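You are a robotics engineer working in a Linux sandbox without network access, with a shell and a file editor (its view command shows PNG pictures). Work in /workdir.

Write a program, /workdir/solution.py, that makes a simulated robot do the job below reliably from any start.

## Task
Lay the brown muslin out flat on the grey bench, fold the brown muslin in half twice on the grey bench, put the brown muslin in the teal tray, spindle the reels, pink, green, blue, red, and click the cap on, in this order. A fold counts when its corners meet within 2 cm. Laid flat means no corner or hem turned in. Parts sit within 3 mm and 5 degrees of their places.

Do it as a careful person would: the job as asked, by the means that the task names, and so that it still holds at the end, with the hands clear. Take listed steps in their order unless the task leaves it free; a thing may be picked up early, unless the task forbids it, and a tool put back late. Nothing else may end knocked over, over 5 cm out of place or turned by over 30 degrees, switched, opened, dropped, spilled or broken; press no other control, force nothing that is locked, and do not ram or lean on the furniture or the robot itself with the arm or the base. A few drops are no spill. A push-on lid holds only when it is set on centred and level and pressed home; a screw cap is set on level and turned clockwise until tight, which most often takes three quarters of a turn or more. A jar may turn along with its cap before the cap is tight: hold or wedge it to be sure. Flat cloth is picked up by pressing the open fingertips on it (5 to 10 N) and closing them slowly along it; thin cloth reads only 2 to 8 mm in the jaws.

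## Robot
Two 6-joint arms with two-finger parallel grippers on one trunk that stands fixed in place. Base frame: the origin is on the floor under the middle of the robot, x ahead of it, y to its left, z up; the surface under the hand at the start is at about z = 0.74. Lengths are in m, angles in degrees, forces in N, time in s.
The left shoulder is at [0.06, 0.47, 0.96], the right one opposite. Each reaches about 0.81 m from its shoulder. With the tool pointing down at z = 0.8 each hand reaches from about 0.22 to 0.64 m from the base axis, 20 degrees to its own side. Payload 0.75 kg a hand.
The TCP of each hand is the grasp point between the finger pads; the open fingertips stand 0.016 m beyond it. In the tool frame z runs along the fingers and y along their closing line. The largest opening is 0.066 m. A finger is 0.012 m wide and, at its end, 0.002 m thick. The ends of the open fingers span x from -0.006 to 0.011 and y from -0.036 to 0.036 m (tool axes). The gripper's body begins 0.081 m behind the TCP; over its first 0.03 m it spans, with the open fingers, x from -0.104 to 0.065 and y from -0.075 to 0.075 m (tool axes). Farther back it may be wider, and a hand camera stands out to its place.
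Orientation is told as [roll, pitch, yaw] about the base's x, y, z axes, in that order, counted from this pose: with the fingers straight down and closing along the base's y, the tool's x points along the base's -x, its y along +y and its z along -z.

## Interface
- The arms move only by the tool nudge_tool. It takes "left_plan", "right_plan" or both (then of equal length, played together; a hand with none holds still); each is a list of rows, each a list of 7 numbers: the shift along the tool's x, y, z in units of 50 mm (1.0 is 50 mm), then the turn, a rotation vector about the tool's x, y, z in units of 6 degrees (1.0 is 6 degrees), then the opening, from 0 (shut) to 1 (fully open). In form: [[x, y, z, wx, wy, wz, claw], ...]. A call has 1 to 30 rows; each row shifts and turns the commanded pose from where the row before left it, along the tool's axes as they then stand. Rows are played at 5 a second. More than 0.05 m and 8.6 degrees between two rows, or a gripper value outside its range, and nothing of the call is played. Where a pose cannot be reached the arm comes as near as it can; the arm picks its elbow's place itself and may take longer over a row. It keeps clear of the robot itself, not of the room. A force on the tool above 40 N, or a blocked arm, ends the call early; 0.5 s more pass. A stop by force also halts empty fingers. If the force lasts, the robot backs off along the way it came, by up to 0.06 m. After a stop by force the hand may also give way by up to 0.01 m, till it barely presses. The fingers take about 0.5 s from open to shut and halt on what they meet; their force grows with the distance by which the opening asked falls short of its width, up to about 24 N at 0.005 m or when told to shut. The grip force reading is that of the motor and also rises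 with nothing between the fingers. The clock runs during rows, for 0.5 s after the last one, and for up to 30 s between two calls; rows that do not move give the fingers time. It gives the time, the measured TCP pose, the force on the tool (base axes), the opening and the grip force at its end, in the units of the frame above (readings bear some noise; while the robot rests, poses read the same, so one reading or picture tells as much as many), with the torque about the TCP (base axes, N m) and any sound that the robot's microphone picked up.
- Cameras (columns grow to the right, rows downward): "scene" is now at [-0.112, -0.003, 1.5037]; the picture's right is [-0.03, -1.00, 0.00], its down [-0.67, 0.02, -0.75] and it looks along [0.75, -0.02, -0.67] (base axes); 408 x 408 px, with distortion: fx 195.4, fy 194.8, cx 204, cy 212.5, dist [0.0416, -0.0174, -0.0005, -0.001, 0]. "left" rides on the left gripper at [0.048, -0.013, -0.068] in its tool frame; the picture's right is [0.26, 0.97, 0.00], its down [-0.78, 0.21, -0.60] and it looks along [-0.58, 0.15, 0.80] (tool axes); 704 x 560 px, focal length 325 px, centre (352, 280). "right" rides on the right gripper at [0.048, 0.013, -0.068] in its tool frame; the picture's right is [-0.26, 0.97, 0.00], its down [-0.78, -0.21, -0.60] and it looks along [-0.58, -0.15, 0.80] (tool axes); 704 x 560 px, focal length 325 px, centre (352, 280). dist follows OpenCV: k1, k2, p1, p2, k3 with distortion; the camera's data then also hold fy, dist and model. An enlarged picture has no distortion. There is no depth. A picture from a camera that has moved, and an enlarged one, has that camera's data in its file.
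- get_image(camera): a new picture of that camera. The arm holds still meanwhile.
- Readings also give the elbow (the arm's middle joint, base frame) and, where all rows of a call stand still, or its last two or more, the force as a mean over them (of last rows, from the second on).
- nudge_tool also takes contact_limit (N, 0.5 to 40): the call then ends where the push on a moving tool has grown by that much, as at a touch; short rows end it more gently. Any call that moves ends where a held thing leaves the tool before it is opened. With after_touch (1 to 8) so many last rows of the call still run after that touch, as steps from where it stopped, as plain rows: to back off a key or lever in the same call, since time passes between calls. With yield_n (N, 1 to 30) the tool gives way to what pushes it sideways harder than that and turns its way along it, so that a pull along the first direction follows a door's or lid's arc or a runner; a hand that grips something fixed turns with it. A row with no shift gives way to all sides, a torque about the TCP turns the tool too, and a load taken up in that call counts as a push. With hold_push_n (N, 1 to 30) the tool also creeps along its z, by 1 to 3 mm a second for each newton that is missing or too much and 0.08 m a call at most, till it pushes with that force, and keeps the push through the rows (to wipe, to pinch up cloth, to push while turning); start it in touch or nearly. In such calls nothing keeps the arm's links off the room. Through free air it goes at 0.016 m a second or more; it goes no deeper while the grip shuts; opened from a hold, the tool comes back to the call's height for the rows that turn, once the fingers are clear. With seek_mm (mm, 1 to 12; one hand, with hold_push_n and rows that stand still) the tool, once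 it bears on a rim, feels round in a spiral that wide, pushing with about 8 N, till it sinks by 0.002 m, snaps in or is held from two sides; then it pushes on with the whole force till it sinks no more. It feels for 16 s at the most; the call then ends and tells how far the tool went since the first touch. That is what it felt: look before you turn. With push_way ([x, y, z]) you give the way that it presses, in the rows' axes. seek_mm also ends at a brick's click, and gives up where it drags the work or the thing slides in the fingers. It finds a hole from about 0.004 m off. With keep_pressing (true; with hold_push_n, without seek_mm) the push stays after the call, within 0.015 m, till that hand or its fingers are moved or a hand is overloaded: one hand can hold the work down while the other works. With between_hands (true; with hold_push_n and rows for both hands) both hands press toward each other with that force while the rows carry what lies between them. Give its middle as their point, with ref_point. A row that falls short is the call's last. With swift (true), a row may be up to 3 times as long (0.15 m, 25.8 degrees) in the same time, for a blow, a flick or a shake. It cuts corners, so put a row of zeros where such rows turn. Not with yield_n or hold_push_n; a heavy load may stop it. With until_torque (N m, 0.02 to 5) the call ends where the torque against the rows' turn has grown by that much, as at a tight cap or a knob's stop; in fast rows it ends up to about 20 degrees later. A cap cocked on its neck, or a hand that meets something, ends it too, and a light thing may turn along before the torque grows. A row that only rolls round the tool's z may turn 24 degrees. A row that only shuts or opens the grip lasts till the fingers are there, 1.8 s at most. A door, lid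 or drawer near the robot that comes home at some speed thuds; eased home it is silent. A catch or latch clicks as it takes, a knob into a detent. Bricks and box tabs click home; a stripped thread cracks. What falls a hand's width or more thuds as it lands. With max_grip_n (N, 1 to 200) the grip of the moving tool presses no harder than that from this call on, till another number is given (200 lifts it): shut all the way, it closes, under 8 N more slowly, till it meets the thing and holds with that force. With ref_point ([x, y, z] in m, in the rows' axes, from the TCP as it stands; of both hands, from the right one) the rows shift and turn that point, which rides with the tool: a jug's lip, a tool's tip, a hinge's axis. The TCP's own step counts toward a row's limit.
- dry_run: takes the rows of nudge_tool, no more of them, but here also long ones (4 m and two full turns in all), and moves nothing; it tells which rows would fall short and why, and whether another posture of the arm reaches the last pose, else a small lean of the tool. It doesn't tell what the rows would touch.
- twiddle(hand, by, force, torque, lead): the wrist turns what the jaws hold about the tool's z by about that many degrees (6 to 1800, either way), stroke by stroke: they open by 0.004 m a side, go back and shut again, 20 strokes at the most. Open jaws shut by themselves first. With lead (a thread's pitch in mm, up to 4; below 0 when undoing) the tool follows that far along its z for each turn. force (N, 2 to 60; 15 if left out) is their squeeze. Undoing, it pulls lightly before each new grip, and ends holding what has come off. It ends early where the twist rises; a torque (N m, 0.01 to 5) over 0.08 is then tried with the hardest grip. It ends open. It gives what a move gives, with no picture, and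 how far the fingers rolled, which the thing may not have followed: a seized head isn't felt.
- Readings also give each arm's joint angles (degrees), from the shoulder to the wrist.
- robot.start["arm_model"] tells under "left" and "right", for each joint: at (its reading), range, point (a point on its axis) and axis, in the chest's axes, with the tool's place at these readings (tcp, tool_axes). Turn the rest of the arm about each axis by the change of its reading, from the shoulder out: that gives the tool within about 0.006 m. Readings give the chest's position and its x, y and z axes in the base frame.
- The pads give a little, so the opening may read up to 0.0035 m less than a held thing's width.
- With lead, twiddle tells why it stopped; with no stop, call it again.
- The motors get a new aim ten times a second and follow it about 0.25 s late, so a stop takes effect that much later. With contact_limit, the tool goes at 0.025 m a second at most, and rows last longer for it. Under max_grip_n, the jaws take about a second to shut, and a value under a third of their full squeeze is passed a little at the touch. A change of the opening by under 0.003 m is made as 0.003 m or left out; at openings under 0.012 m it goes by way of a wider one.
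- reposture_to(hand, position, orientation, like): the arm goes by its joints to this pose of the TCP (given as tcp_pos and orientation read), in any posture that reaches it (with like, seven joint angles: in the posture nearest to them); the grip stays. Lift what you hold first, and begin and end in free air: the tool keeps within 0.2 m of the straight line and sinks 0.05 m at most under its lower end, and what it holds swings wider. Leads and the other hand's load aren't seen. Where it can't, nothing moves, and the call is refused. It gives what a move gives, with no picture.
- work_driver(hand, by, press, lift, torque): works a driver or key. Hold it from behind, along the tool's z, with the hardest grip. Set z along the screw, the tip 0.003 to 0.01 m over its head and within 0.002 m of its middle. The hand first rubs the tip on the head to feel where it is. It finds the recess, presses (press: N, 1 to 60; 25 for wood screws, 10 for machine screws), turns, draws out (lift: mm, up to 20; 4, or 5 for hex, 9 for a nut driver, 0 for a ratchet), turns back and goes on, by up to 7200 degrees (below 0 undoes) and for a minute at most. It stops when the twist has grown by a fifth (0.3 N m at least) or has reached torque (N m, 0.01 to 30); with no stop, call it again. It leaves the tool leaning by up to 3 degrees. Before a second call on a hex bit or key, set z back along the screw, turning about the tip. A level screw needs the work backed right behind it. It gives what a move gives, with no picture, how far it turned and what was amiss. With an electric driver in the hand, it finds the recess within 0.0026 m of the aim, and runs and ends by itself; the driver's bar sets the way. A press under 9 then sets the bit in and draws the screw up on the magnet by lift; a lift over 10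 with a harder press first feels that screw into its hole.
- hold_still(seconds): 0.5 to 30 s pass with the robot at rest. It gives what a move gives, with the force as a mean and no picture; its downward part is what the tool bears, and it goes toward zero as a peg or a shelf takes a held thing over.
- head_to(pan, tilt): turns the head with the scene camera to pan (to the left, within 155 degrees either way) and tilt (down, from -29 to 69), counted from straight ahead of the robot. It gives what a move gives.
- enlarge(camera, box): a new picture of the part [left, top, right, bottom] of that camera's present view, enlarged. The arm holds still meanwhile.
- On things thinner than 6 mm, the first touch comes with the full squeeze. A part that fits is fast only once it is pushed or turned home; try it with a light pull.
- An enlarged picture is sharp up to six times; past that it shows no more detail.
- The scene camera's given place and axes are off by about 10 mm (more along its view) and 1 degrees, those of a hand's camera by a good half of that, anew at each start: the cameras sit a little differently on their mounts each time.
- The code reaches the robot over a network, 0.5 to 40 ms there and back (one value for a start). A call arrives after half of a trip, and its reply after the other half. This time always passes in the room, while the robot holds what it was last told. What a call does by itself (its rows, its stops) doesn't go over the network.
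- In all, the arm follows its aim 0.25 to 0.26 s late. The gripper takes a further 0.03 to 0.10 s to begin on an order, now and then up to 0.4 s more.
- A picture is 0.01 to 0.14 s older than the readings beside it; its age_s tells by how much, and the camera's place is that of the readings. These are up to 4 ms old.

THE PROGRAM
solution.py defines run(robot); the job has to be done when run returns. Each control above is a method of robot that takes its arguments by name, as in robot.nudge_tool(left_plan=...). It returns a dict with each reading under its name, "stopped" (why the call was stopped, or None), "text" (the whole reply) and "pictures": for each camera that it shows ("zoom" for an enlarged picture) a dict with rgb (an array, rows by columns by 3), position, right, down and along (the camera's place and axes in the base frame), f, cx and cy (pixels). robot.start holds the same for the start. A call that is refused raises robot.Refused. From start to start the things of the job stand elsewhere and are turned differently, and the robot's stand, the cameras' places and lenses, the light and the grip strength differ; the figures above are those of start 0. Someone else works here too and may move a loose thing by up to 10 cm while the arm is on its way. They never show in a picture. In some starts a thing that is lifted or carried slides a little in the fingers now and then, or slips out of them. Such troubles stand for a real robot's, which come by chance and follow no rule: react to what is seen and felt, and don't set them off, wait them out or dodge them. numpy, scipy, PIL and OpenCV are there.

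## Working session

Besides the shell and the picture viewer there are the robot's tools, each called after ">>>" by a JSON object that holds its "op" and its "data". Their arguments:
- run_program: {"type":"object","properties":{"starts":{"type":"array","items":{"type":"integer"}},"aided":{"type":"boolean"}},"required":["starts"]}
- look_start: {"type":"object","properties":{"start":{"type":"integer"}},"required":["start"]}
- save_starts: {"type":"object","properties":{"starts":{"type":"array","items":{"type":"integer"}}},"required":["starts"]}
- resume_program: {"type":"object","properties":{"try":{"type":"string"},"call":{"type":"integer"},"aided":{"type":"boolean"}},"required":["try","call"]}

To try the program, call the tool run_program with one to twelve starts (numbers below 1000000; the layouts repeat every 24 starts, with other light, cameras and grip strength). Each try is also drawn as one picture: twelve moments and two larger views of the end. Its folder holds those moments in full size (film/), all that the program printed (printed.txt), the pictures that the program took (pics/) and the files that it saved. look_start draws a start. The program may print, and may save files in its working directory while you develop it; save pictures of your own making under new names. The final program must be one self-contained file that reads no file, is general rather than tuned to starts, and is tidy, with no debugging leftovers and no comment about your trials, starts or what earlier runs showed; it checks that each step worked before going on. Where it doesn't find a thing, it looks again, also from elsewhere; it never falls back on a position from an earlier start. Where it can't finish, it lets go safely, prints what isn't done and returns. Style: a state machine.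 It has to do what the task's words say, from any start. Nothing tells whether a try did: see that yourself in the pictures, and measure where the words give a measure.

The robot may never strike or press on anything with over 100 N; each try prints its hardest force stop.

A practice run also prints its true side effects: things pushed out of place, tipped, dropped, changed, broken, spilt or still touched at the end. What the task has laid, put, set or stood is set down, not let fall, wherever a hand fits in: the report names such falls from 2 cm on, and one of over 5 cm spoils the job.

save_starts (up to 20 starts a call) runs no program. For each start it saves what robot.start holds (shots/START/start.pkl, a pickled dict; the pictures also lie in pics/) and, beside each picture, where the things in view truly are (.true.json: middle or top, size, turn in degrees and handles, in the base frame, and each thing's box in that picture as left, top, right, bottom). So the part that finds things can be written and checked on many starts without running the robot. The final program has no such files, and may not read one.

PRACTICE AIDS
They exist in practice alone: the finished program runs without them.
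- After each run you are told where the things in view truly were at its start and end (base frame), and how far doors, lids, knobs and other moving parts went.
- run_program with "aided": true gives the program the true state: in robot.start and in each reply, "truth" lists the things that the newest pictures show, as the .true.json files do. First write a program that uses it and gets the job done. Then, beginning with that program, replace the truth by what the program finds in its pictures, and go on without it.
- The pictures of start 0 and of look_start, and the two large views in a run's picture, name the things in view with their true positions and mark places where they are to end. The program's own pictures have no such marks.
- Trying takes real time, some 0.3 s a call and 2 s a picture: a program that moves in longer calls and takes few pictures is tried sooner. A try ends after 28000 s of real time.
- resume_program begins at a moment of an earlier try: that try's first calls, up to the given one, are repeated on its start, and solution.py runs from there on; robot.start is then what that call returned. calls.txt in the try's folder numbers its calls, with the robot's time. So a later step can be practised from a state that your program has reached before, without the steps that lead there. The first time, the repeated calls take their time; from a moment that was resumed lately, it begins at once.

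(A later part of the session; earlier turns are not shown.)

View /workdir/view/a.png

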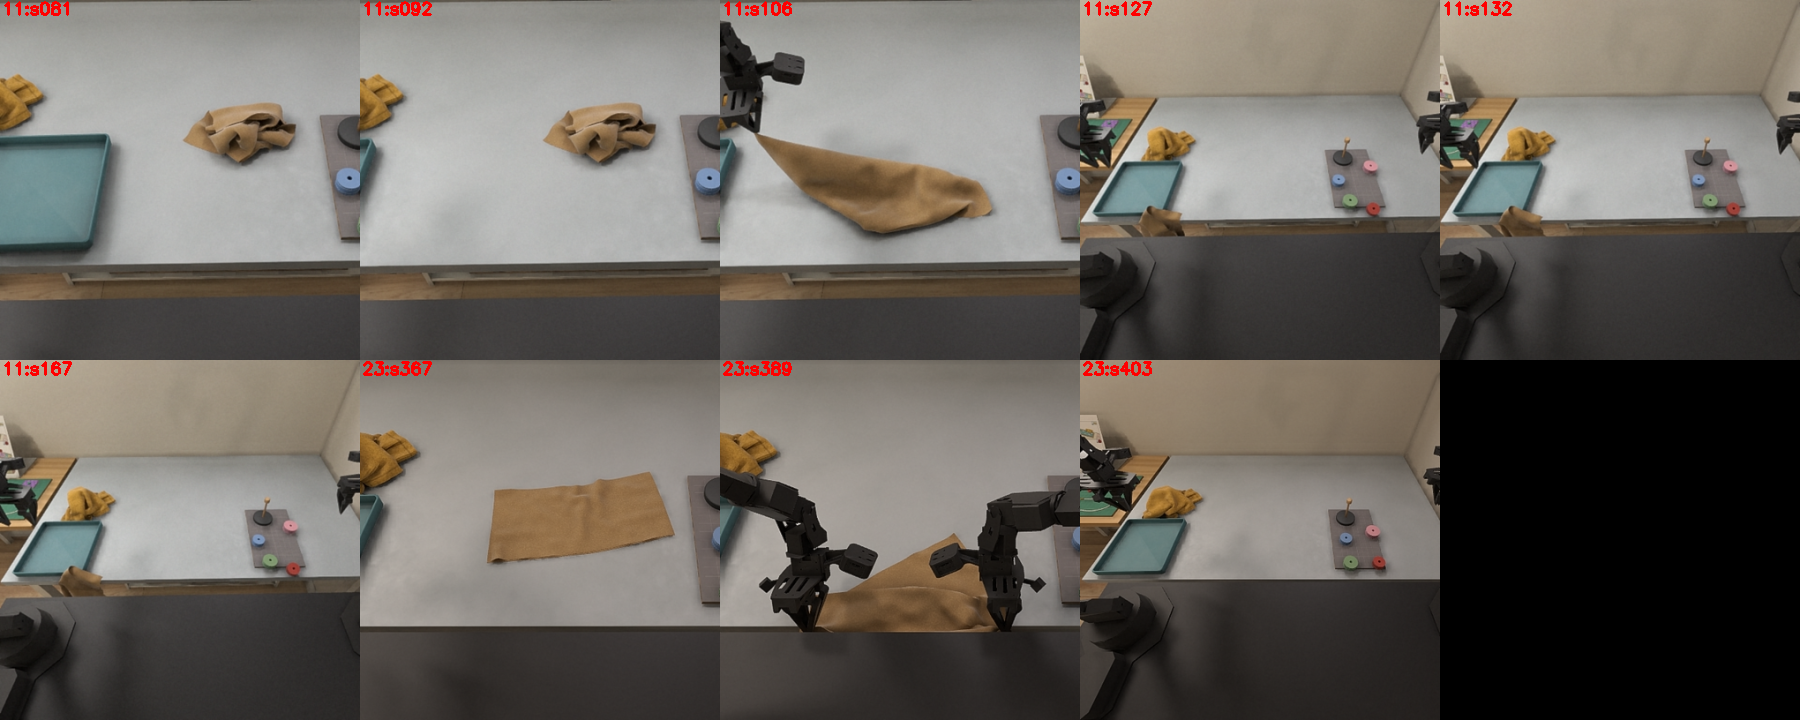

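```bash
cd /workdir; sed -n '112,128p' runs/155_start11/calls.txt | cut -c1-220; ls runs/155_start11 | grep -v -E '^(s|h|g|r|ck_)[0-9_]' ; cat src/b_rig.py; cat src/e_handling.py
```

```text
112 169.6 s nudge_tool
113 170.3 s nudge_tool
114 171.9 s nudge_tool
115 172.8 s nudge_tool
116 176.7 s nudge_tool
117 178.0 s nudge_tool
118 178.0 s get_image
119 182.3 s nudge_tool
120 184.5 s nudge_tool
121 187.9 s nudge_tool
122 188.8 s nudge_tool
123 190.4 s nudge_tool
124 193.7 s nudge_tool
125 194.7 s nudge_tool
126 194.7 s enlarge
127 194.8 s enlarge
128 198.8 s nudge_tool
calls.txt
ck.txt
film
film.png
log.txt
pics
printed.txt
solution.py


# ---------------------------------------------------------------- moving and looking

class Rig:
    """The robot, spoken to in true base-frame poses."""

    def __init__(self, robot):
        self.robot = robot
        self.reading = dict(robot.start)
        self.arms = {h: Arm(h, robot.start) for h in HANDS}
        self.aim = {h: read_pose(self.reading, h) for h in HANDS}
        self.lead = {h: np.zeros(6) for h in HANDS}
        self.jaws = {h: self.opening(h) for h in HANDS}
        self.scene_error = np.zeros(6)
        self.scene = None
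        self.grey = {}

    def call(self, control, **arguments):
        try:
            reply = getattr(self.robot, control)(**arguments)
        except self.robot.Refused as refusal:
            self.aim = {h: read_pose(self.reading, h) for h in HANDS}
            raise Trouble(f"{control} was refused: {refusal}") from refusal
        self.reading.update(reply)
        return reply

    def pose(self, hand):
        return self.arms[hand].true_pose(*read_pose(self.reading, hand))

    def tip(self, hand):
        place, axes = self.pose(hand)
        return place + axes @ FINGERTIP

    def opening(self, hand):
        return self.reading[hand + "_opening"]

    def force(self, hand):
        return np.array(self.reading[hand + "_contact_force"], float)

    def aimed_pose(self, hand):
        return self.arms[hand].true_pose(*self.aim[hand])

    def rows_along(self, hand, path):
        """Rows for a path, with every joint's command leading by its dead band in the way that it turns."""
        arm, rows = self.arms[hand], []
        sent = arm.turned(self.aim[hand], self.lead[hand])
        for place, axes, opening in path:
            last, aim = self.aim[hand], arm.pose_to_read(place, axes)
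            room = 1 - max(norm(aim[0] - last[0]) / 0.05, norm(rotvec_of(last[1].T @ aim[1])) / 0.15)
            band = arm.dead_band(place)
            swing = np.clip(8 * arm.turns_between(last, aim), -2.5 * room * band, 2.5 * room * band)
            self.aim[hand], self.jaws[hand] = aim, opening
            self.lead[hand] = np.clip(self.lead[hand] + swing, -band, band)
            (place, axes), sent = sent, arm.turned(aim, self.lead[hand])
            rows.append([float(x) for x in (*(axes.T @ (sent[0] - place) / 0.05), *(np.degrees(rotvec_of(axes.T @ sent[1])) / 6),
                                            np.clip(opening / FULL_OPENING, 0, 1))])
        return rows

    def anchor(self, hand):
        """Count the next rows from where the hand has got to, so that what it fell short by is made up for."""
        arm, here = self.arms[hand], read_pose(self.reading, hand)
        band = arm.dead_band(here[0])
        self.lead[hand] = np.clip(self.lead[hand] + arm.turns_between(here, self.aim[hand]), -band, band)
        self.aim[hand] = here

    def play(self, paths, pressing=False, **options):
        """Play equally long lists of (place, axes, opening); tells why the motion was stopped, if it was."""
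        plans = {hand + "_plan": self.rows_along(hand, path) for hand, path in paths.items()}
        stopped = None
        for first in range(0, len(next(iter(plans.values()))), 30):
            stopped = self.call("nudge_tool", **{key: plan[first:first + 30] for key, plan in plans.items()}, **options)["stopped"]
            if stopped:
                break
        if stopped or not pressing:
            for hand in paths:
                self.anchor(hand)
        return stopped

    def follow(self, routes, step=0.035, opening=None, **options):
        """Move each hand through its list of (place, axes) waypoints, the hands in step with each other."""
        routes = {h: [self.aimed_pose(h)] + list(route) for h, route in routes.items()}
        legs = [max(max(norm(r[i + 1][0] - r[i][0]) / step, norm(rotvec_of(r[i][1].T @ r[i + 1][1])) / 0.1, 0.05)
                    for r in routes.values()) for i in range(len(next(iter(routes.values()))) - 1)]
        count = int(np.ceil(sum(legs)))
        pace = np.r_[0.5, np.ones(count - 1), 0.5] if count > 1 else np.ones(1)
        progress = np.interp(np.cumsum(pace) / pace.sum() * sum(legs), np.r_[0, np.cumsum(legs)], range(len(legs) + 1))
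        paths = {}
        for hand, route in routes.items():
            width = (opening or {}).get(hand, self.jaws[hand])
            paths[hand] = []
            for t in progress:
                i = min(int(t), len(legs) - 1)
                (p0, a0), (p1, a1) = route[i], route[i + 1]
                place, axes = p0 + (t - i) * (p1 - p0), a0 @ turn((t - i) * rotvec_of(a0.T @ a1))
                paths[hand].append((place, axes, width))
        return self.play(paths, **options)

    def move(self, goals, within=None, **options):
        """Move each hand straight to its (place, axes)."""
        return self.follow({h: [goal] for h, goal in goals.items()}, **options) or self.correct(goals, within)

    def correct(self, goals, within):
        """Make up for what is left of a motion, until the fingertips are within that distance of their goals."""
        for _ in range(4 if within else 0):
            off = {h: [(p, a)] for h, (p, a) in goals.items() if norm(self.tip(h) - p - a @ FINGERTIP) > within}
            stopped = self.follow(off) if off else None
            if stopped or not off:
                return stopped
        return None

    def set_jaws(self, openings, rows=1, **options):
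        """Open or shut the jaws in so many rows, while the hands stand still."""
        plans = {hand + "_plan": [[0.0] * 6 + [float(np.clip(w / FULL_OPENING, 0, 1))]
                                  for w in np.linspace(self.jaws[hand], width, rows + 1)[1:]]
                 for hand, width in openings.items()}
        self.jaws.update(openings)
        return self.call("nudge_tool", **plans, **options)["stopped"]

    def placed(self, camera, picture):
        """The picture as a View from where its camera truly is."""
        view = View(picture)
        view.grey = self.grey.get(camera)
        if camera == "scene":
            return view.moved(view.place + self.scene_error[:3], turn(self.scene_error[3:]) @ view.axes)
        place, axes = self.pose(camera)
        offset, mount = self.arms[camera].camera_mount()
        return view.moved(place + axes @ offset, axes @ mount)

    def look(self, hand):
        return self.placed(hand, self.call("get_image", camera=hand)["pictures"][hand])

    def enlarge(self, camera, whole, points, margin=0.0):
        """An enlarged picture of the part of the whole view that holds the points."""
        uv = whole.project(points).reshape(-1, 2)
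        pad = margin * whole.focal[0] / float(np.min(whole.depth(points)))
        half = np.clip(np.max((np.ptp(uv, axis=0) / 2 + pad) / whole.size), 1 / 12, 0.5) * whole.size
        middle = np.clip((uv.min(0) + uv.max(0)) / 2, half, whole.size - half)
        box = [float(x) for x in np.r_[middle - half, middle + half]]
        return self.placed(camera, self.call("enlarge", camera=camera, box=box)["pictures"]["zoom"])

    def scene_view(self, points, margin=0.0):
        return self.enlarge("scene", self.scene, points, margin)


# ---------------------------------------------------------------- moves that several steps share

PARKED = {"left": (np.array([0.31, 0.50, 1.04]), pointing(0)), "right": (np.array([0.36, -0.42, 1.02]), pointing(0))}


def reachable_pose(rig, hand, tip, axes):
    """The pose with the fingertips at tip, leaned from these axes as far as the arm needs, its body clear of the bench."""
    leaned = rig.arms[hand].leaned_to_reach(np.asarray(tip, float), axes)
    if leaned is None:
        raise Trouble(f"the {hand} hand cannot reach {np.round(tip, 2)}")
    place, _ = tip_pose(tip, leaned)
    return place + UP * max(0.008 - clearance(hand, (place, leaned), 0.0, ()), 0.0), leaned


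def travel(rig, goals, height, **options):
    """Go up to that height, across, and down to the goals."""
    routes = {}
    for hand, (place, axes) in goals.items():
        here, now = rig.pose(hand)
        routes[hand] = [reachable_pose(rig, hand, at_height(p + a @ FINGERTIP, max(height, (p + a @ FINGERTIP)[2])), a)
                        for p, a in ((here, now), (place, axes))] + [(place, axes)]
    stopped = rig.follow(routes, **options)
    if stopped or any(norm(rig.pose(hand)[0] - place) > 0.025 for hand, (place, _) in goals.items()):
        raise Trouble(f"a hand did not get to its goal ({stopped or 'fell short'})")


def park(rig, hands=HANDS):
    away = [h for h in hands if norm(rig.pose(h)[0] - PARKED[h][0]) > 0.03]
    if away:
        travel(rig, {h: PARKED[h] for h in away}, 0.93, step=0.045)


def withdraw(rig):
    """Open and park both hands, by way of their joints if there is no straight way."""
    rig.set_jaws({h: np.clip(rig.opening(h) + 0.014, 0.03, FULL_OPENING) for h in HANDS})
    for hand in HANDS:
        try:
            park(rig, [hand])
        except Trouble:
            place, axes = rig.pose(hand)
            rig.move({hand: (at_height(place, max(place[2], 0.98)), axes)})
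            rig.call("reposture_to", hand=hand, position=[float(x) for x in PARKED[hand][0]], orientation=[0.0, 0.0, 0.0])
            rig.aim[hand], rig.lead[hand] = read_pose(rig.reading, hand), np.zeros(6)


def pushing_down(rig, hand, force):
    return {"hold_push_n": force, "push_way": [float(x) for x in -rig.pose(hand)[1][2]]}


def slide_tray(rig, tray, goals):
    """Take the tray by its left wall and slide it through the goals (x, y, yaw)."""
    def grip(pose, z):
        outward = perp(toward(pose[2]))
        return tip_pose(at_height(pose[:2] + outward * (TRAY_SIZE / 2 - 0.003), z), pointing(pose[2]))

    low = BENCH_Z + 0.017
    travel(rig, {"left": grip(tray, low + 0.035)}, 0.88, opening={"left": 0.028})
    rig.move({"left": grip(tray, low + 0.03)}, within=0.002)
    stopped = rig.move({"left": grip(tray, low)}, step=0.015)
    rig.set_jaws({"left": 0.0}, rows=2)
    log('  tray gripped', st(rig, 'left'))  #D
    held = not stopped and 0.002 < rig.opening("left") < 0.009
    if held:
        rig.follow({"left": [grip(goal, low) for goal in goals]}, step=0.018)
        rig.move({"left": grip(goals[-1], low)}, step=0.015)
    rig.set_jaws({"left": 0.022})
    place, axes = rig.pose("left")
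    rig.move({"left": (place + 0.06 * UP, axes)})
    park(rig)
    if not held:
        raise Trouble("the fingers missed the tray's wall")
```

```bash
cd /workdir; for r in 145 155; do for f in runs/${r}_start*/log.txt; do grep -B3 -H "muslin slipped" $f | grep -E "shut|STOP|slipped|stretch|lay " | cut -c6-190; done; done; echo; cat runs/1[45]5_start*/log.txt | grep -E "^  shut" | grep -o "w0[.0-9]*" | sort | uniq -c | head -40
```

```text
145_start1/log.txt-   stretch 0.321 0.013 12.4
145_start1/log.txt-   stretch 0.329 0.008 16.1
145_start1/log.txt-   STOP 92 stopped in row 1 (left hand): the held thing left the tool; the commanded pose is now the measured one
145_start1/log.txt:TROUBLE spread the muslin slipped out of the fingers
145_start1/log.txt-   STOP 720 stopped in row 3 (right hand): the held thing left the tool; the commanded pose is now the measured one
145_start1/log.txt:TROUBLE fold_twice the muslin slipped out of the fingers
145_start12/log.txt-  shut [68 t106.1] left tip[0.4805, 0.1437, 0.7619] lean1 F[3.8, -1.6, -1.9] w0.001
145_start12/log.txt:TROUBLE spread the muslin slipped out of the fingers
145_start21/log.txt-   stretch 0.388 0.011 17.1
145_start21/log.txt-   stretch 0.398 0.01 20.0
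145_start21/log.txt-   STOP 94 stopped in row 1 (left hand): the held thing left the tool; the commanded pose is now the measured one
145_start21/log.txt:TROUBLE spread the muslin slipped out of the fingers
145_start4/log.txt-  shut [423 t674.7] right tip[0.4649, -0.034, 0.7618] lean6 F[0.2, 1.6, -2.1] w0.0022
145_start4/log.txt-   STOP 425 stopped in row 11 (left hand): the held thing left the tool; the commanded pose is now the measured one
145_start4/log.txt:TROUBLE spread the muslin slipped out of the fingers
145_start8/log.txt-   stretch 0.364 0.017 10.8
145_start8/log.txt-   stretch 0.377 0.014 13.6
145_start8/log.txt-   STOP 415 stopped in row 1 (left hand): the held thing left the tool; the commanded pose is now the measured one
145_start8/log.txt:TROUBLE spread the muslin slipped out of the fingers
145_start9/log.txt-  shut [127 t212.9] left tip[0.3675, 0.1196, 0.7605] lean0 F[0.4, 0.2, -2.0] w0.0018
145_start9/log.txt-   STOP 129 stopped in row 13 (left hand): the held thing left the tool; the commanded pose is now the measured one
145_start9/log.txt:TROUBLE spread the muslin slipped out of the fingers
145_start9/log.txt-   stretch 0.421 0.011 13.8
145_start9/log.txt-   stretch 0.43 0.009 15.5
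145_start9/log.txt-   STOP 509 stopped in row 4 (left hand): the held thing left the tool; the commanded pose is now the measured one
145_start9/log.txt:TROUBLE spread the muslin slipped out of the fingers
155_start11/log.txt-  shut [117 t178.0] right tip[0.4358, -0.0177, 0.7608] lean0 F[2.3, 2.3, -2.7] w0.0067
155_start11/log.txt:TROUBLE spread the muslin slipped out of the fingers
155_start13/log.txt-   stretch 0.341 0.012 13.8
155_start13/log.txt-   stretch 0.356 0.015 16.0
155_start13/log.txt-   STOP 631 stopped in row 1 (left hand): the held thing left the tool; the commanded pose is now the measured one
155_start13/log.txt:TROUBLE spread the muslin slipped out of the fingers
155_start19/log.txt-  shut [101 t146.0] left tip[0.4805, 0.2206, 0.7667] lean1 F[0.8, -0.9, -1.1] w0.0007
155_start19/log.txt:TROUBLE move_tray_aside the muslin slipped out of the fingers
155_start22/log.txt-  shut [207 t342.4] left tip[0.5021, 0.2075, 0.7611] lean0 F[0.1, -0.3, -2.9] w0.0006
155_start22/log.txt:TROUBLE spread the muslin slipped out of the fingers
155_start6/log.txt-  shut [107 t163.5] left tip[0.544, 0.119, 0.7679] lean9 F[6.0, -4.2, -1.9] w0.0009
155_start6/log.txt:TROUBLE spread the muslin slipped out of the fingers

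    129 w0.0
      2 w0.0004
      1 w0.0006
      1 w0.0007
      2 w0.0009
      3 w0.001
      1 w0.0011
      1 w0.0012
      3 w0.0013
      9 w0.0014
     11 w0.0015
     44 w0.0016
     66 w0.0017
    117 w0.0018
    134 w0.0019
     76 w0.002
     21 w0.0021
     35 w0.0022
     28 w0.0023
     10 w0.0024
     11 w0.0025
      4 w0.0026
      5 w0.0027
      3 w0.0028
      3 w0.0029
      4 w0.003
      8 w0.0031
      2 w0.0032
      1 w0.0034
      1 w0.0037
      1 w0.0038
      2 w0.0039
      1 w0.0043
      1 w0.005
      1 w0.0062
      1 w0.0067
      1 w0.0069
      2 w0.007
      1 w0.0076
      1 w0.0078
```

```bash
cd /workdir; for f in runs/1[45]5_start*/log.txt; do awk -v n=$(basename $(dirname $f)) '/^   stretch/{s=s" "int($3*1000+0.5)"("int($4)")"; l=$2; next} {if(s!=""){print n,(r?"rough":"tri  "),l,s,($0~/STOP/?"SLIP":"")}; s=""; r=($0~/lay rough/)}' $f; done | sort -k2,2 | cut -c1-150 | awk '{$1="";print}' | head -130 | column -c 200
```

```text
bash: column: command not found
```

```bash
cd /workdir; for f in runs/145_start*/log.txt runs/14[6-9]_start*/log.txt; do echo "== $f"; grep -E "^  pleat|^  ridge|^  shut .*right|^   ridge|^   laid|folded|TROUBLE fold|^   once|^   lifted" $f | awk '/pleat/{p=1} p{print} /folded 2|TROUBLE/{p=0}' | sed -E 's/\[[0-9]+ t[0-9.]+\] right tip\[[^]]*\] lean[0-9]+ F\[[^]]*\]//' | cut -c1-130 | grep -v "^  ridge" | tr '\n' '|' | sed 's/  */ /g; s/| pleat/\n pleat/g' ; echo; done | cut -c1-420 | head -70
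```

```text
== runs/145_start0/log.txt
 pleat 0.048| shut w0.0031| ridge [-2.0, -2.0, 3.0] [-4.0, -2.0, 0.0] low [0.321, -0.084] [0.34, 0.204] top 0.769| lifted [-13.0, -2.0, -4.0] [-6.0, 3.0, -3.0] [-1.0, 4.0, 2.0] low [0.348, 0.053] [0.348, 0.053] [0.348, 0.053] top 0.956| laid [-1.0, -4.0, -3.0] [-1.0, 1.0, -1.0] [2.0, -4.0, 0.0] low [0.304, -0.112] [0.304, -0.112] [0.304, -0.112] top 0.767| folded 2 [4.0, -9.0, -6.0, 2.0] 1.02|
== runs/145_start1/log.txt
 pleat 0.051| shut w0.0039| ridge [3.0, -281.0, 4.0] [2.0, -288.0, -2.0] low [0.322, 0.195] [0.325, 0.207] top 0.772| lifted [-3.0, -19.0, 3.0] [-4.0, 2.0, 13.0] [2.0, -4.0, 6.0] low [0.336, 0.062] [0.336, 0.062] [0.336, 0.062] top 0.958| laid [3.0, -2.0, -4.0] [10.0, -4.0, 0.0] [2.0, 3.0, -3.0] low [0.3, -0.109] [0.3, -0.109] [0.3, -0.109] top 0.754| folded 2 [4.0, -1.0, 6.0, 5.0] 1.06
 pleat 0.034
 pleat 0.052| shut w0.0| shut w0.003| ridge [10.0, 302.0, 5.0] [19.0, 300.0, 4.0] low [0.351, -0.084] [0.351, -0.092] top 0.771|TROUBLE fold_twice the muslin slipped out of the fingers|
== runs/145_start12/log.txt
 pleat 0.054| shut w0.0034| ridge [-2.0, 3.0, 2.0] [-6.0, 5.0, 2.0] low [0.274, 0.247] [0.28, -0.045] top 0.77| lifted [-12.0, 5.0, 0.0] [-10.0, 3.0, 3.0] [-9.0, -8.0, 6.0] low [0.29, 0.111] [0.29, 0.111] [0.29, 0.111] top 0.958| laid [-3.0, -7.0, 3.0] [-1.0, -3.0, 2.0] [5.0, -7.0, -4.0] low [0.25, -0.067] [0.25, -0.067] [0.25, -0.067] top 0.757| folded 2 [8.0, -13.0, 3.0, 4.0] 1.03|
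== runs/145_start14/log.txt
 pleat 0.052| shut w0.007| ridge [-10.0, 291.0, 0.0] [-10.0, 276.0, -1.0] low [0.338, -0.088] [0.337, -0.09] top 0.769| lifted [-1.0, 14.0, -5.0] [4.0, -1.0, -2.0] [-2.0, 13.0, 12.0] low [0.336, 0.05] [0.336, 0.05] [0.336, 0.05] top 0.964| laid [-6.0, -1.0, 1.0] [-3.0, 3.0, 0.0] [7.0, -4.0, 2.0] low [0.309, -0.108] [0.309, -0.108] [0.309, -0.108] top 0.751| folded 2 [5.0, -2.0, 6.0, 1.0] 1.05|
== runs/145_start17/log.txt
 pleat 0.045
 pleat 0.065| shut w0.0| shut w0.0| shut w0.0016|TROUBLE fold_twice the fingers did not catch all layers
 pleat 0.053| shut w0.0031| ridge [2.0, -3.0, 6.0] [-3.0, 3.0, 1.0] low [0.318, 0.203] [0.324, -0.087] top 0.77| lifted [-2.0, 15.0, 3.0] [-2.0, 6.0, 0.0] [-1.0, -2.0, 3.0] low [0.329, 0.059] [0.329, 0.059] [0.329, 0.059] top 0.96| laid [3.0, -2.0, 5.0] [-1.0, -2.0, 1.0] [4.0, -2.0, -2.0] low [0.296, -0.107] [0.296, -0.107] [0.296, -0.107] top 0.752| folded 2 [4.0, -1.0, 7.0, 2.0] 1.03|
== runs/145_start2/log.txt
 pleat 0.01
 pleat 0.027| shut w0.0019| shut w0.0| shut w0.0|TROUBLE fold_twice the fingers did not catch all layers|
== runs/145_start21/log.txt

== runs/145_start3/log.txt

== runs/145_start4/log.txt

== runs/145_start5/log.txt
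 pleat 0.037
 pleat 0.053| shut w0.0013| shut w0.0| shut w0.0013|TROUBLE fold_twice the fingers did not catch all layers|
== runs/145_start8/log.txt
 pleat 0.037
 pleat 0.054| shut w0.0124| ridge [-1.0, -7.0, -1.0] [-3.0, 1.0, -13.0] low [0.31, -0.039] [0.304, 0.249] top 0.766| lifted [-15.0, -19.0, 5.0] [-11.0, -20.0, 13.0] [-10.0, -19.0, 4.0] low [0.322, 0.123] [0.322, 0.123] [0.322, 0.123] top 0.953| laid [-29.0, 210.0, -65.0] [16.0, -12.0, 0.0] [-36.0, 168.0, -53.0] low [0.235, -0.051] [0.235, -0.051] [0.235, -0.051] top 0.7| folded 2 [0.0, -2.0, 12.0, 73.0] 1.25|
== runs/145_start9/log.txt
 pleat 0.052| shut w0.0037| ridge [3.0, 22.0, -5.0] [1.0, -0.0, -3.0] low [0.276, 0.231] [0.278, -0.036] top 0.772| lifted [-3.0, 5.0, -5.0] [-6.0, 21.0, 17.0] [3.0, 6.0, -3.0] low [0.283, 0.1] [0.283, 0.1] [0.283, 0.1] top 0.963| laid [-5.0, -7.0, 1.0] [14.0, -9.0, 7.0] [-5.0, 3.0, 0.0] low [0.26, -0.067] [0.26, -0.067] [0.26, -0.067] top 0.759| folded 2 [5.0, -4.0, 1.0, 7.0] 1.06|
== runs/146_start12/log.txt
 pleat 0.009 [19.0, -3.0]| shut w0.0086|TROUBLE fold_twice the fingers did not catch all layers|
== runs/147_start12/log.txt
 pleat 0.009 [18.0, -4.0]| shut w0.009| ridge [-13.0, 2.0, 7.0] [0.0, 6.0, -7.0] low [0.357, -0.061] [0.324, 0.248] top 0.763|
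== runs/148_start12/log.txt

== runs/149_start12/log.txt
```

```bash
cd /workdir; for f in runs/1[45]5_start*/log.txt; do awk '/^   stretch/{s=s" "int($3*1000+0.5)"("int($4)")"; l=$2; next} {if(s!=""){print (r?"R":"T"),l,s,($0~/STOP/?"SLIP":"")}; s=""; r=($0~/lay rough/)}' $f; done | sort | awk '{printf "%s;%s", $0, (NR%3?"   ":"\n")}' | cut -c1-260
```

```text
R 0.188  12(14) 4(25) ;   R 0.203  10(15) 3(24) ;   R 0.203  11(17) 3(27) ;
R 0.215  11(13) 4(20) ;   R 0.216  9(17) 2(21) ;   R 0.218  10(14) 3(25) ;
R 0.218  14(11) 7(16) 4(19) ;   R 0.225  14(14) 6(23) 3(33) ;   R 0.235  16(12) 4(23) 3(33) ;
R 0.246  12(12) 3(23) ;   R 0.25  18(10) 12(15) 3(20) ;   R 0.251  17(9) 15(11) 6(16) 5(20) ;
R 0.252  16(9) 16(10) 11(15) 7(23) ;   R 0.255  18(10) 19(9) 16(9) 8(14) 8(16) ;   R 0.258  15(13) 7(18) 4(29) ;
R 0.262  12(13) 3(16) ;   R 0.264  17(10) 21(10) 21(9) 8(18) 3(25) ;   R 0.267  16(10) 7(18) 3(25) ;
R 0.273  16(9) 8(14) 8(18) ;   R 0.275  12(12) 3(19) ;   R 0.275  13(9) 4(16) ;
R 0.275  14(10) 3(14) ;   R 0.275  14(12) 1(16) ;   R 0.275  7(14) 2(20) ;
R 0.276  11(10) 3(16) ;   R 0.276  11(10) 4(18) ;   R 0.276  11(13) 3(20) ;
R 0.276  11(14) 3(20) ;   R 0.276  11(15) 3(20) ;   R 0.276  12(10) 4(13) ;
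R 0.276  12(13) 5(18) ;   R 0.276  13(10) 4(16) ;   R 0.276  16(9) 12(11) 6(17) ;
R 0.277  10(16) 3(21) ;   R 0.277  12(11) 3(18) ;   R 0.277  13(12) 3(17) ;
R 0.277  13(14) 4(22) ;   R 0.277  9(13) 4(20) ;   R 0.278  11(11) 5(17) ;
R 0.278  11(14) 4(24) ;   R 0.278  11(15) 3(21) ;   R 0.278  12(10) 5(15) ;
R 0.278  12(12) 4(20) ;   R 0.278  12(15) 3(23) ;   R 0.278  14(13) 4(20) ;
R 0.278  14(9) 4(15) ;   R 0.278  16(8) 11(13) 4(19) ;   R 0.278  17(9) 17(10) 7(15) 4(25) ;
R 0.279  11(12) 3(19) ;   R 0.279  11(12) 4(20) ;   R 0.279  13(8) 6(16) ;
R 0.279  16(10) 12(14) 4(18) ;   R 0.279  8(13) 4(21) ;   R 0.279  9(13) 4(20) ;
R 0.28  18(9) 19(10) 20(8) 14(15) 5(22) ;   R 0.28  19(10) 20(10) 15(11) 9(14) 4(21) ;   R 0.281  12(13) 5(21) ;
R 0.281  12(14) 4(25) ;   R 0.285  12(11) 4(19) ;   R 0.285  17(11) 9(15) 5(23) ;
R 0.288  17(11) 11(14) 8(17) ;   R 0.29  15(10) 5(18) ;   R 0.291  11(13) 4(21) ;
R 0.291  13(12) 3(15) ;   R 0.293  18(10) 17(8) 15(10) 4(16) ;   R 0.294  16(8) 15(11) 6(16) 4(23) ;
R 0.295  15(8) 14(10) 10(12) 6(19) ;   R 0.295  17(9) 17(10) 8(17) 5(25) ;   R 0.297  18(7) 13(12) 6(21) ;
R 0.298  15(10) 5(20) ;   R 0.299  18(9) 19(7) 11(11) 5(17) ;   R 0.299  18(9) 9(14) 6(19) ;
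R 0.299  19(8) 21(8) 8(16) 3(25) ;   R 0.302  14(8) 12(13) 6(17) ;   R 0.302  17(9) 12(15) 8(20) ;
R 0.303  16(10) 12(13) 8(16) ;   R 0.309  15(10) 14(12) 5(16) ;   R 0.309  16(9) 20(9) 11(15) 5(21) ;
R 0.311  18(9) 14(12) 10(17) 7(23) ;   R 0.312  17(8) 15(12) 11(14) 9(18) ;   R 0.312  17(9) 13(13) 4(20) ;
R 0.313  18(10) 6(21) 4(29) ;   R 0.314  16(9) 18(9) ;   R 0.314  17(7) 16(9) 19(10) 16(9) 9(14) 5(21) ;
R 0.315  18(8) 15(11) 7(20) 5(26) ;   R 0.316  17(8) 15(11) 6(20) 9(22) ;   R 0.316  18(8) 12(12) ;
R 0.316  18(9) 16(12) 10(16) 13(17) 7(21) ;   R 0.317  16(9) 17(9) ;   R 0.317  17(10) 17(9) 13(10) 11(11) 9(15) ;
R 0.317  18(10) ;   R 0.317  18(9) 19(8) 18(9) 12(11) 7(16) ;   R 0.318  16(9) 11(12) ;
R 0.318  18(9) 13(12) ;   R 0.318  18(9) 18(8) 19(7) 13(11) 6(18) ;   R 0.318  20(7) 20(9) 13(12) ;
R 0.319  17(9) 15(9) 13(11) ;   R 0.319  18(10) 16(9) 9(15) ;   R 0.321  17(9) 17(9) ;
R 0.321  19(8) 18(8) ;   R 0.323  14(9) 16(7) 16(8) 18(7) ;   R 0.323  16(9) 18(9) 18(8) ;
R 0.323  18(9) 20(8) ;   R 0.323  19(9) 19(8) 12(12) ;   R 0.324  16(9) 17(8) 16(8) ;
R 0.324  17(8) ;   R 0.328  20(8) 21(10) 7(18) 19(14) 26(13) ;   R 0.33  16(9) 18(7) ;
T 0.307  15(8) 13(12) 11(15) 8(18) ;   T 0.312  13(10) 13(11) 10(13) 9(17) ;   T 0.329  12(9) 16(9) 17(10) 13(12) 8(16) SLIP;
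T 0.331  14(12) 14(11) 13(13) 13(15) 9(19) 10(20) ;   T 0.338  15(10) 16(9) 14(10) 13(11) 10(15) 8(20) ;   T 0.341  16(10) 14(9) 12(11) 11(15) 9(21) ;
T 0.343  14(9) 17(10) 16(8) 15(10) 11(13) 8(16) ;   T 0.348  16(8) 16(9) 15(9) 13(11) 11(15) 10(17) 7(26) ;   T 0.352  15(11) 16(10) 16(9) 14(10) 12(13) 9(15) 7(19) ;
T 0.355  15(9) 17(10) 17(9) 16(9) 13(10) 14(12) 9(15) 7(19) ;   T 0.356  14(10) 14(10) 12(13) 15(16) SLIP;   T 0.357  16(7) 15(11) 18(8) 14(10) 11(13) 8(19) ;
T 0.358  11(8) 13(11) 12(13) 9(18) 8(22) ;   T 0.36  17(10) 16(9) 14(10) 11(12) 8(13) ;   T 0.366  15(9) 15(9) 14(11) 11(13) 10(16) 11(17) 10(21) 8(24) ;
T 0.373  13(10) 12(13) 10(17) 7(22) ;   T 0.376  13(9) 14(9) 15(10) 13(10) 10(13) 8(14) ;   T 0.377  12(9) 17(9) 15(10) 17(10) 14(13) SLIP;
T 0.378  14(10) 15(11) 15(10) 13(11) 11(15) 9(17) ;   T 0.38  15(9) 16(9) 17(9) 14(11) 11(14) 10(14) 7(19) ;   T 0.381  14(8) 16(11) 16(9) 14(11) 12(12) 11(14) 8(17) ;
T 0.383  13(9) 13(11) 11(14) 8(16) ;   T 0.383  16(9) 16(10) 16(10) 14(11) 8(14) 7(18) ;   T 0.385  15(11) 12(12) 11(16) 11(18) 8(23) ;
T 0.386  16(8) 16(8) 18(9) 17(7) 15(8) 12(9) 10(13) 7(15) ;   T 0.389  13(2) 15(11) 13(13) 11(17) 9(21) ;   T 0.389  16(7) 16(9) 15(11) 12(13) 10(14) 8(18) ;
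T 0.392  13(11) 12(12) 11(13) 9(17) ;   T 0.395  15(8) 16(10) 14(10) 11(12) 11(14) 9(17) ;   T 0.396  15(9) 16(8) 16(10) 13(12) 11(14) 10(18) 8(22) ;
T 0.396  15(9) 16(8) 17(8) 16(8) 14(8) 13(11) 11(14) 9(16) ;   T 0.398  14(9) 14(9) 12(12) 11(15) 11(17) 10(20) SLIP;   T 0.403  14(7) 16(8) 15(8) 12(13) 9(16) 9(18) ;
T 0.405  14(8) 15(9) 15(11) 13(14) 9(17) 9(23) ;   T 0.408  14(9) 16(10) 13(13) 10(13) 9(17) ;   T 0.416  12(9) 15(10) 13(11) 11(13) 9(14) 9(20) ;
T 0.42  12(12) 13(15) 12(18) 10(22) 8(27) ;   T 0.421  16(8) 15(8) 14(10) 13(11) 11(13) 10(16) 8(21) ;   T 0.422  13(8) 17(8) 16(8) 15(9) 17(9) ;
T 0.423  14(8) 13(11) 14(14) 11(16) ;   T 0.423  14(8) 15(9) 13(11) 11(14) 10(17) 9(21) ;   T 0.423  16(9) 14(11) 12(13) 11(18) 10(23) ;
T 0.424  15(8) 15(9) 15(10) 14(10) 12(12) ;   T 0.424  16(7) 16(8) 15(9) 17(7) 15(8) 13(10) 12(12) ;   T 0.425  14(7) 15(7) 16(7) ;
T 0.425  14(8) 14(7) 14(10) ;   T 0.425  16(9) 15(8) 15(9) 14(10) ;   T 0.426  15(7) 17(8) 16(9) 16(8) 14(8) ;
T 0.426  17(8) 16(9) 16(8) 16(9) 14(10) 14(12) ;   T 0.427  12(10) 14(10) 13(11) 12(12) 11(16) 8(19) ;   T 0.427  14(8) 16(8) 14(10) ;
T 0.427  18(9) 18(8) 18(8) ;   T 0.428  13(10) 13(9) 14(12) 11(13) 10(17) 8(20) ;   T 0.428  14(8) 14(12) 13(15) 13(14) 9(20) ;
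T 0.428  14(8) 16(9) 13(10) 13(13) ;   T 0.429  14(9) 13(10) 11(12) 10(16) 8(20) ;   T 0.429  15(10) 13(9) 16(8) 18(11) 15(8) 18(7) 19(8) ;
T 0.43  13(10) 14(9) 15(13) ;   T 0.43  15(8) 15(8) 15(7) 16(8) 15(7) 14(7) 13(9) 13(10) 11(13) 9(15) SLIP;   T 0.43  17(9) 17(10) 14(12) 12(13) 10(15) 10(20) ;
T 0.431  14(9) 16(10) 14(13) 11(17) 12(20) ;   T 0.431  14(9) 16(7) 16(7) 16(7) 14(8) 13(8) ;   T 0.433  13(7) 16(8) 16(10) 14(11) ;
T 0.433  14(10) 16(10) 14(11) 12(13) ;   
```

```bash
cd /workdir; for s in 6 13 16 18 19 23; do echo "== $s"; awk '/checkpoint .* smooth_strip/{p=1} p{print} /folded 1|TROUBLE/{p=0}' runs/155_start$s/log.txt | grep -v -E "^     true|checkpoint" | sed -E 's/\[([0-9]+) t[0-9.]+\]/\1/; s/tip\[[^]]*\]//; s/ low .*//' | cut -c1-170; done
```

```text
== 6
s394 share 0.47 (0.330,-0.108 a93 c0.7 b2.9) (0.506,-0.102 a88 c0.6 b2.0) (0.500,0.226 a83 c0.9 b4.2) (0.320,0.222 a92 c0.8 b3.1)
  pressed edge [0.49, 0.209] yaw -89 401 left  lean10 F[0.7, -0.5, 9.5] w0.0297
  shut 403 left  lean10 F[-0.3, -0.3, -2.5] w0.0018
   left [2.0, -338.0, -1.0] [5.0, -335.0, -4.0] [-0.0, -11.0, 0.0]
  pressed edge [0.498, -0.088] yaw 92 410 right  lean6 F[-4.9, -3.9, 5.5] w0.0299
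  shut 412 right  lean7 F[-0.3, 0.7, -2.9] w0.0018
   right [10.0, -352.0, 0.0] [11.0, -347.0, -3.0] [-0.0, -12.0, 0.0]
   lifted [-15.0, -4.0, 3.0] [-3.0, -11.0, 2.0]
   once [1.0, -5.0, 3.0] [-0.0, -10.0, 0.0]
s423 share 0.51 (0.300,-0.128 a93 c1.3 b3.5) (0.476,-0.114 a94 c1.1 b6.0) (0.473,0.227 a88 c1.0 b2.4) (0.293,0.233 a92 c0.7 b3.1)
   folded 1 [1.0, -11.0, 4.0, 8.0] 1.02
s480 share 0.46 (0.326,-0.098 a92 c1.2 b3.8) (0.501,-0.099 a91 c0.7 b4.3) (0.505,0.224 a87 c0.8 b2.3) (0.324,0.218 a91 c1.0 b3.3)
  pressed edge [0.495, 0.208] yaw -88 488 left  lean10 F[-0.7, 0.8, 8.1] w0.029
  shut 490 left  lean10 F[1.2, 0.1, -2.0] w0.0021
   left [-7.0, -326.0, 0.0] [-8.0, -321.0, -4.0] [1.0, -13.0, 0.0]
  pressed edge [0.494, -0.085] yaw 90 498 right  lean7 F[-2.5, -1.3, 5.0] w0.0304
  shut 500 right  lean7 F[3.8, 1.6, -2.0] w0.0018
   right [31.0, -353.0, -2.0] [3.0, -335.0, -4.0] [1.0, -12.0, -1.0]
   lifted [-10.0, -11.0, 9.0] [-2.0, -14.0, 1.0]
   once [20.0, -10.0, 3.0] [1.0, -17.0, -1.0]
s511 share 0.51 (0.297,-0.115 a108 c3.6 b2.7) (0.465,-0.120 a96 c2.4 b5.4) (0.471,0.232 a90 c1.0 b3.3) (0.294,0.238 a92 c0.9 b2.9)
   folded 1 [-8.0, 0.0, 2.0, 1.0] 1.02
s567 share 0.46 (0.317,-0.095 a100 c3.2 b4.4) (0.490,-0.109 a96 c1.2 b3.5) (0.506,0.218 a86 c0.9 b4.8) (0.326,0.218 a91 c1.5 b2.6)
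s568 share 0.46 (0.317,-0.096 a97 c3.6 b5.7) (0.490,-0.110 a95 c1.4 b4.1) (0.506,0.217 a87 c0.7 b4.5) (0.326,0.218 a92 c1.4 b2.6)
  pressed across [0.338, 0.206] yaw -44 575 left  lean0 F[0.5, -2.2, 7.1] w0.0655
  shut 577 left  lean0 F[-0.6, 0.0, -2.6] w0.0016
s582 share 0.39 (0.350,0.085 a93 c1.1 b2.6) (0.459,0.016 a101 c1.0 b3.0) (0.602,0.411 a57 c2.6 b7.4) (0.606,0.413 a50 c2.7 b11.9)
  trail 0.35 6.963
  pressed on [0.476, 0.09] yaw 42 590 right  lean39 F[2.7, 2.3, 10.1] w0.0421
  shut 592 right  lean39 F[4.3, 6.6, -3.5] w0.0025
   stretch 0.278 0.015 11.0
   stretch 0.294 0.016 10.5
   stretch 0.31 0.016 9.6
   stretch 0.324 0.014 10.6
   stretch 0.336 0.012 13.1
   stretch 0.345 0.009 15.6
   stretch 0.352 0.007 19.6
s607 share 0.37 (0.515,-0.113 a94 c4.4 b3.3) (0.689,-0.110 a39 c8.3 b0.0) (0.611,0.277 a23 c6.9 b55.9) (0.531,0.126 a122 c1.5 b2.1)
   HANDS 0.004
   HANDS 0.002
   HANDS 0.001
   HANDS 0.003
   HANDS 0.003
   HANDS 0.002
   HANDS 0.003
  pressed edge [0.515, 0.018] yaw -43 616 left  lean17 F[-6.0, -1.8, 28.7] w0.0416
   HANDS 0.003
  shut 618 left  lean12 F[2.5, -2.9, -2.0] w0.0
   HANDS 0.005
   HANDS 0.003
   HANDS 0.003
   HANDS 0.004
   HANDS 0.004
   HANDS 0.003
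   HANDS 0.002
  pressed edge [0.517, 0.016] yaw -43 628 left  lean18 F[0.4, -4.3, 24.4] w0.0421
   HANDS 0.002
  shut 630 left  lean13 F[0.8, -0.7, -3.0] w0.0
   HANDS 0.005
   HANDS 0.002
   HANDS 0.003
   HANDS 0.004
   HANDS 0.003
   HANDS 0.003
   HANDS 0.002
  pressed edge [0.516, 0.017] yaw -43 640 left  lean17 F[-5.1, -0.5, 27.6] w0.0421
   HANDS 0.002
  shut 642 left  lean12 F[0.3, 0.1, -0.9] w0.0
   HANDS 0.006
TROUBLE spread the fingers did not catch the muslin
== 13
s440 share 0.48 (0.344,-0.112 a93 c0.6 b2.7) (0.518,-0.100 a90 c0.7 b3.2) (0.522,0.225 a84 c0.9 b3.1) (0.336,0.230 a87 c0.6 b4.2)
  pressed edge [0.505, 0.206] yaw -92 447 left  lean10 F[4.4, -2.7, 8.2] w0.0296
  shut 449 left  lean10 F[6.5, -3.0, -2.3] w0.002
   left [-8.0, -355.0, 2.0] [-7.0, -349.0, 0.0] [-2.0, -3.0, 1.0]
  pressed edge [0.509, -0.087] yaw 95 457 right  lean6 F[-0.7, 0.3, 5.7] w0.03
  shut 459 right  lean7 F[0.2, 0.4, -2.0] w0.0023
   right [19.0, -365.0, 0.0] [5.0, -352.0, 0.0] [-5.0, -9.0, 1.0]
   lifted [-10.0, -18.0, 5.0] [-21.0, -1.0, 0.0]
   once [14.0, -13.0, 1.0] [-5.0, -10.0, 1.0]
s470 share 0.51 (0.295,-0.117 a106 c5.0 b4.8) (0.464,-0.116 a100 c0.9 b0.0) (0.474,0.235 a88 c0.7 b2.0) (0.292,0.234 a87 c1.0 b4.8)
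   folded 1 [-7.0, -0.0, 6.0, -1.0] 1.03
s522 share 0.51 (0.314,-0.107 a93 c0.7 b2.8) (0.487,-0.113 a96 c1.0 b0.0) (0.497,0.230 a91 c1.0 b1.4) (0.322,0.236 a91 c0.6 b0.0)
  pressed edge [0.49, 0.214] yaw -92 530 left  lean10 F[-1.5, 0.8, 7.0] w0.03
  shut 532 left  lean9 F[4.5, -2.3, -2.6] w0.0
  pressed edge [0.484, 0.216] yaw -92 539 left  lean10 F[-0.6, 0.9, 7.2] w0.03
  shut 541 left  lean11 F[1.2, -0.6, -2.3] w0.002
   left [4.0, -355.0, 2.0] [-12.0, -354.0, 0.0] [15.0, -10.0, 1.0]
  pressed edge [0.482, -0.094] yaw 88 549 right  lean8 F[-4.5, -3.7, 5.7] w0.03
  shut 551 right  lean8 F[4.9, 4.5, -3.1] w0.002
   right [11.0, -359.0, 3.0] [-11.0, -354.0, 0.0] [16.0, -10.0, 1.0]
   lifted [-32.0, -11.0, 28.0] [-13.0, -18.0, 19.0]
   once [30.0, -9.0, 2.0] [20.0, -7.0, 1.0]
s562 share 0.55 (0.279,-0.104 a107 c2.4 b0.0) (0.473,-0.117 a90 c0.0 b1.4) (0.469,0.237 a99 c1.3 b0.0) (0.294,0.242 a94 c1.0 b0.0)
   folded 1 [18.0, 2.0, -1.0, -6.0] 1.1
== 16
s404 share 0.46 (0.344,-0.049 a91 c0.9 b2.5) (0.519,-0.052 a91 c1.2 b3.8) (0.516,0.272 a91 c0.9 b0.0) (0.344,0.272 a94 c1.6 b5.6)
  pressed edge [0.512, 0.257] yaw -90 410 left  lean10 F[0.6, -2.4, 10.0] w0.0293
  shut 412 left  lean11 F[0.7, -0.2, -2.9] w0.0004
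  pressed edge [0.505, 0.259] yaw -90 419 left  lean10 F[1.9, -2.2, 8.4] w0.0295
  shut 421 left  lean10 F[1.1, 0.5, -1.6] w0.0
  pressed edge [0.507, 0.262] yaw -90 429 left  lean10 F[-2.8, 0.3, 5.6] w0.0294
  shut 431 left  lean11 F[2.2, -0.6, -2.1] w0.0
  pressed edge [0.498, 0.264] yaw -90 437 left  lean10 F[1.9, -0.2, 6.6] w0.0297
  shut 439 left  lean10 F[2.9, -0.4, -2.6] w0.0
TROUBLE smooth_strip the fingers did not catch the crease
== 18
s349 share 0.45 (0.344,-0.044 a99 c1.0 b6.2) (0.508,-0.052 a96 c3.0 b2.2) (0.526,0.269 a91 c0.8 b0.0) (0.351,0.269 a94 c0.9 b2.2)
  pressed edge [0.522, 0.253] yaw -90 357 left  lean10 F[-1.7, 0.9, 6.6] w0.0294
  shut 359 left  lean9 F[2.2, -1.5, -2.3] w0.0
  pressed edge [0.516, 0.255] yaw -90 366 left  lean10 F[3.6, -1.5, 9.1] w0.0298
  shut 368 left  lean10 F[2.1, -0.3, -2.9] w0.0
  pressed edge [0.519, 0.257] yaw -90 376 left  lean10 F[0.4, -0.3, 9.5] w0.0291
  shut 378 left  lean10 F[1.1, -1.0, -1.6] w0.0
  pressed edge [0.511, 0.258] yaw -90 385 left  lean10 F[4.1, -1.8, 10.8] w0.0294
  shut 387 left  lean10 F[0.1, -0.4, -2.8] w0.0
TROUBLE smooth_strip the fingers did not catch the crease
== 19
s385 share 0.46 (0.341,-0.048 a91 c1.1 b0.0) (0.514,-0.053 a91 c1.1 b0.0) (0.514,0.271 a87 c1.0 b0.0) (0.334,0.262 a92 c1.3 b3.5)
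  pressed edge [0.503, 0.254] yaw -87 392 left  lean10 F[-1.2, 0.4, 6.3] w0.0299
  shut 394 left  lean10 F[0.6, 0.0, -2.2] w0.0018
   left [-2.0, -319.0, 1.0] [-1.0, -314.0, 0.0] [-1.0, -7.0, 4.0]
  pressed edge [0.51, -0.037] yaw 89 404 right  lean13 F[-2.2, -1.0, 7.9] w0.0299
  shut 406 right  lean13 F[2.6, 3.6, -2.6] w0.0018
   right [12.0, -340.0, 1.0] [12.0, -334.0, 0.0] [-1.0, -7.0, 4.0]
   lifted [-40.0, -30.0, 3.0] [-13.0, -3.0, -1.0]
   once [0.0, -7.0, 1.0] [-1.0, -8.0, 3.0]
s417 share 0.51 (0.280,-0.070 a94 c1.1 b2.7) (0.457,-0.062 a91 c0.7 b0.0) (0.461,0.281 a83 c0.9 b2.8) (0.281,0.289 a92 c0.6 b3.0)
   folded 1 [1.0, -9.0, 5.0, 6.0] 1.02
== 23
s304 share 0.49 (0.379,-0.077 a95 c0.9 b0.0) (0.549,-0.046 a92 c0.5 b0.0) (0.523,0.283 a83 c0.7 b3.9) (0.342,0.276 a89 c1.0 b3.4)
  pressed edge [0.512, 0.266] yaw -88 312 left  lean10 F[3.8, -2.0, 7.9] w0.0295
  shut 314 left  lean10 F[1.3, -1.1, -2.0] w0.0018
   left [28.0, -359.0, 0.0] [-1.0, -8.0, 4.0] [29.0, -355.0, 0.0]
  pressed edge [0.539, -0.035] yaw 100 322 right  lean18 F[2.1, 3.7, 9.7] w0.03
  shut 324 right  lean18 F[7.3, 5.3, -2.4] w0.0
  pressed edge [0.549, -0.038] yaw 100 333 right  lean18 F[3.3, 2.8, 9.2] w0.0297
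  shut 335 right  lean18 F[5.2, 3.5, -1.9] w0.0
   REACH right -10.1 [0.563, -0.038, 0.776]
   REACH right -10.1 [0.563, -0.038, 0.776]
   REACH right -10.1 [0.563, -0.038, 0.776]
   REACH right -10.1 [0.563, -0.038, 0.776]
   REACH right -10.1 [0.563, -0.038, 0.776]
   REACH right -12.3 [0.561, -0.041, 0.752]
  pressed edge [0.566, -0.037] yaw 100 345 right  lean18 F[3.6, 3.0, -1.2] w0.0297
   REACH right -11.9 [0.562, -0.039, 0.757]
  shut 347 right  lean21 F[7.4, 5.1, -2.0] w0.0
   REACH right -10.1 [0.56, -0.036, 0.776]
   REACH right -10.1 [0.56, -0.036, 0.776]
   REACH right -10.1 [0.56, -0.036, 0.776]
   REACH right -10.1 [0.56, -0.036, 0.776]
   REACH right -10.1 [0.56, -0.036, 0.776]
   REACH right -12.3 [0.558, -0.04, 0.752]
  pressed edge [0.563, -0.035] yaw 100 357 right  lean19 F[-0.1, 0.3, 0.9] w0.03
   REACH right -11.9 [0.56, -0.037, 0.757]
  shut 359 right  lean21 F[7.9, 5.9, -2.1] w0.0
TROUBLE smooth_strip the fingers did not catch the crease
```

```bash
cd /workdir; cat dev/pv2.py; for s in 16 18 23; do grep -E "smooth_strip|spread" runs/155_start$s/ck.txt | tail -8 | cut -c1-30 | tr '\n' ';'; echo; done
```

```text
import cv2,numpy as np,glob,sys
rows=[]
for d in sys.argv[1:]:
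    d,_,r=d.partition(':'); lo,hi=map(int,r.split('-'))
    F=sorted((f for f in glob.glob(f'runs/{d}/[ghs][0-9]*.png') if lo<=int(f.split('/')[-1][1:-4])<=hi),key=lambda f:int(f.split('/')[-1][1:-4]))[:6]
    T=[]
    for f in F:
        im=cv2.imread(f); im=cv2.resize(im[0:430,100:640] if im.shape[1]==704 else im[100:330,70:358],(330,264),interpolation=cv2.INTER_CUBIC); cv2.putText(im,d[4:]+' '+f.split('/')[-1][:-4],(5,20),0,0.6,(0,0,255),2); T.append(im)
    while len(T)<6: T.append(T[0]*0)
    rows.append(np.hstack(T))
cv2.imwrite('view/a.png',np.vstack(rows))
226 spread 364.8 0.3121 0.4958;260 spread 426.2 0.311 0.4956 ;288 spread 477.4 0.315 0.4972 ;323 spread 534.3 0.3096 0.4948;403 smooth_strip 634.1 0.3101 ;444 spread 689.9 0.3125 0.4955;505 spread 795.9 0.3123 0.4977;567 spread 893.8 0.3142 0.4973;
228 spread 360.2 0.3104 0.4987;263 spread 417.2 0.31 0.502 1.;348 smooth_strip 517.6 0.3102 ;392 spread 573.7 0.3116 0.4996;471 spread 710.8 0.3092 0.4989;510 spread 773.2 0.3091 0.5031;547 spread 832.9 0.3077 0.4996;582 spread 891.0 0.3115 0.4996;
499 spread 690.8 0.3133 0.4973;532 spread 724.5 0.314 0.4979 ;564 spread 757.6 0.3153 0.4992;593 spread 788.3 0.3133 0.4965;624 spread 820.1 0.3143 0.497 ;654 spread 851.6 0.3117 0.4972;685 spread 884.3 0.3143 0.4969;716 spread 916.7 0.3132 0.4976;
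```

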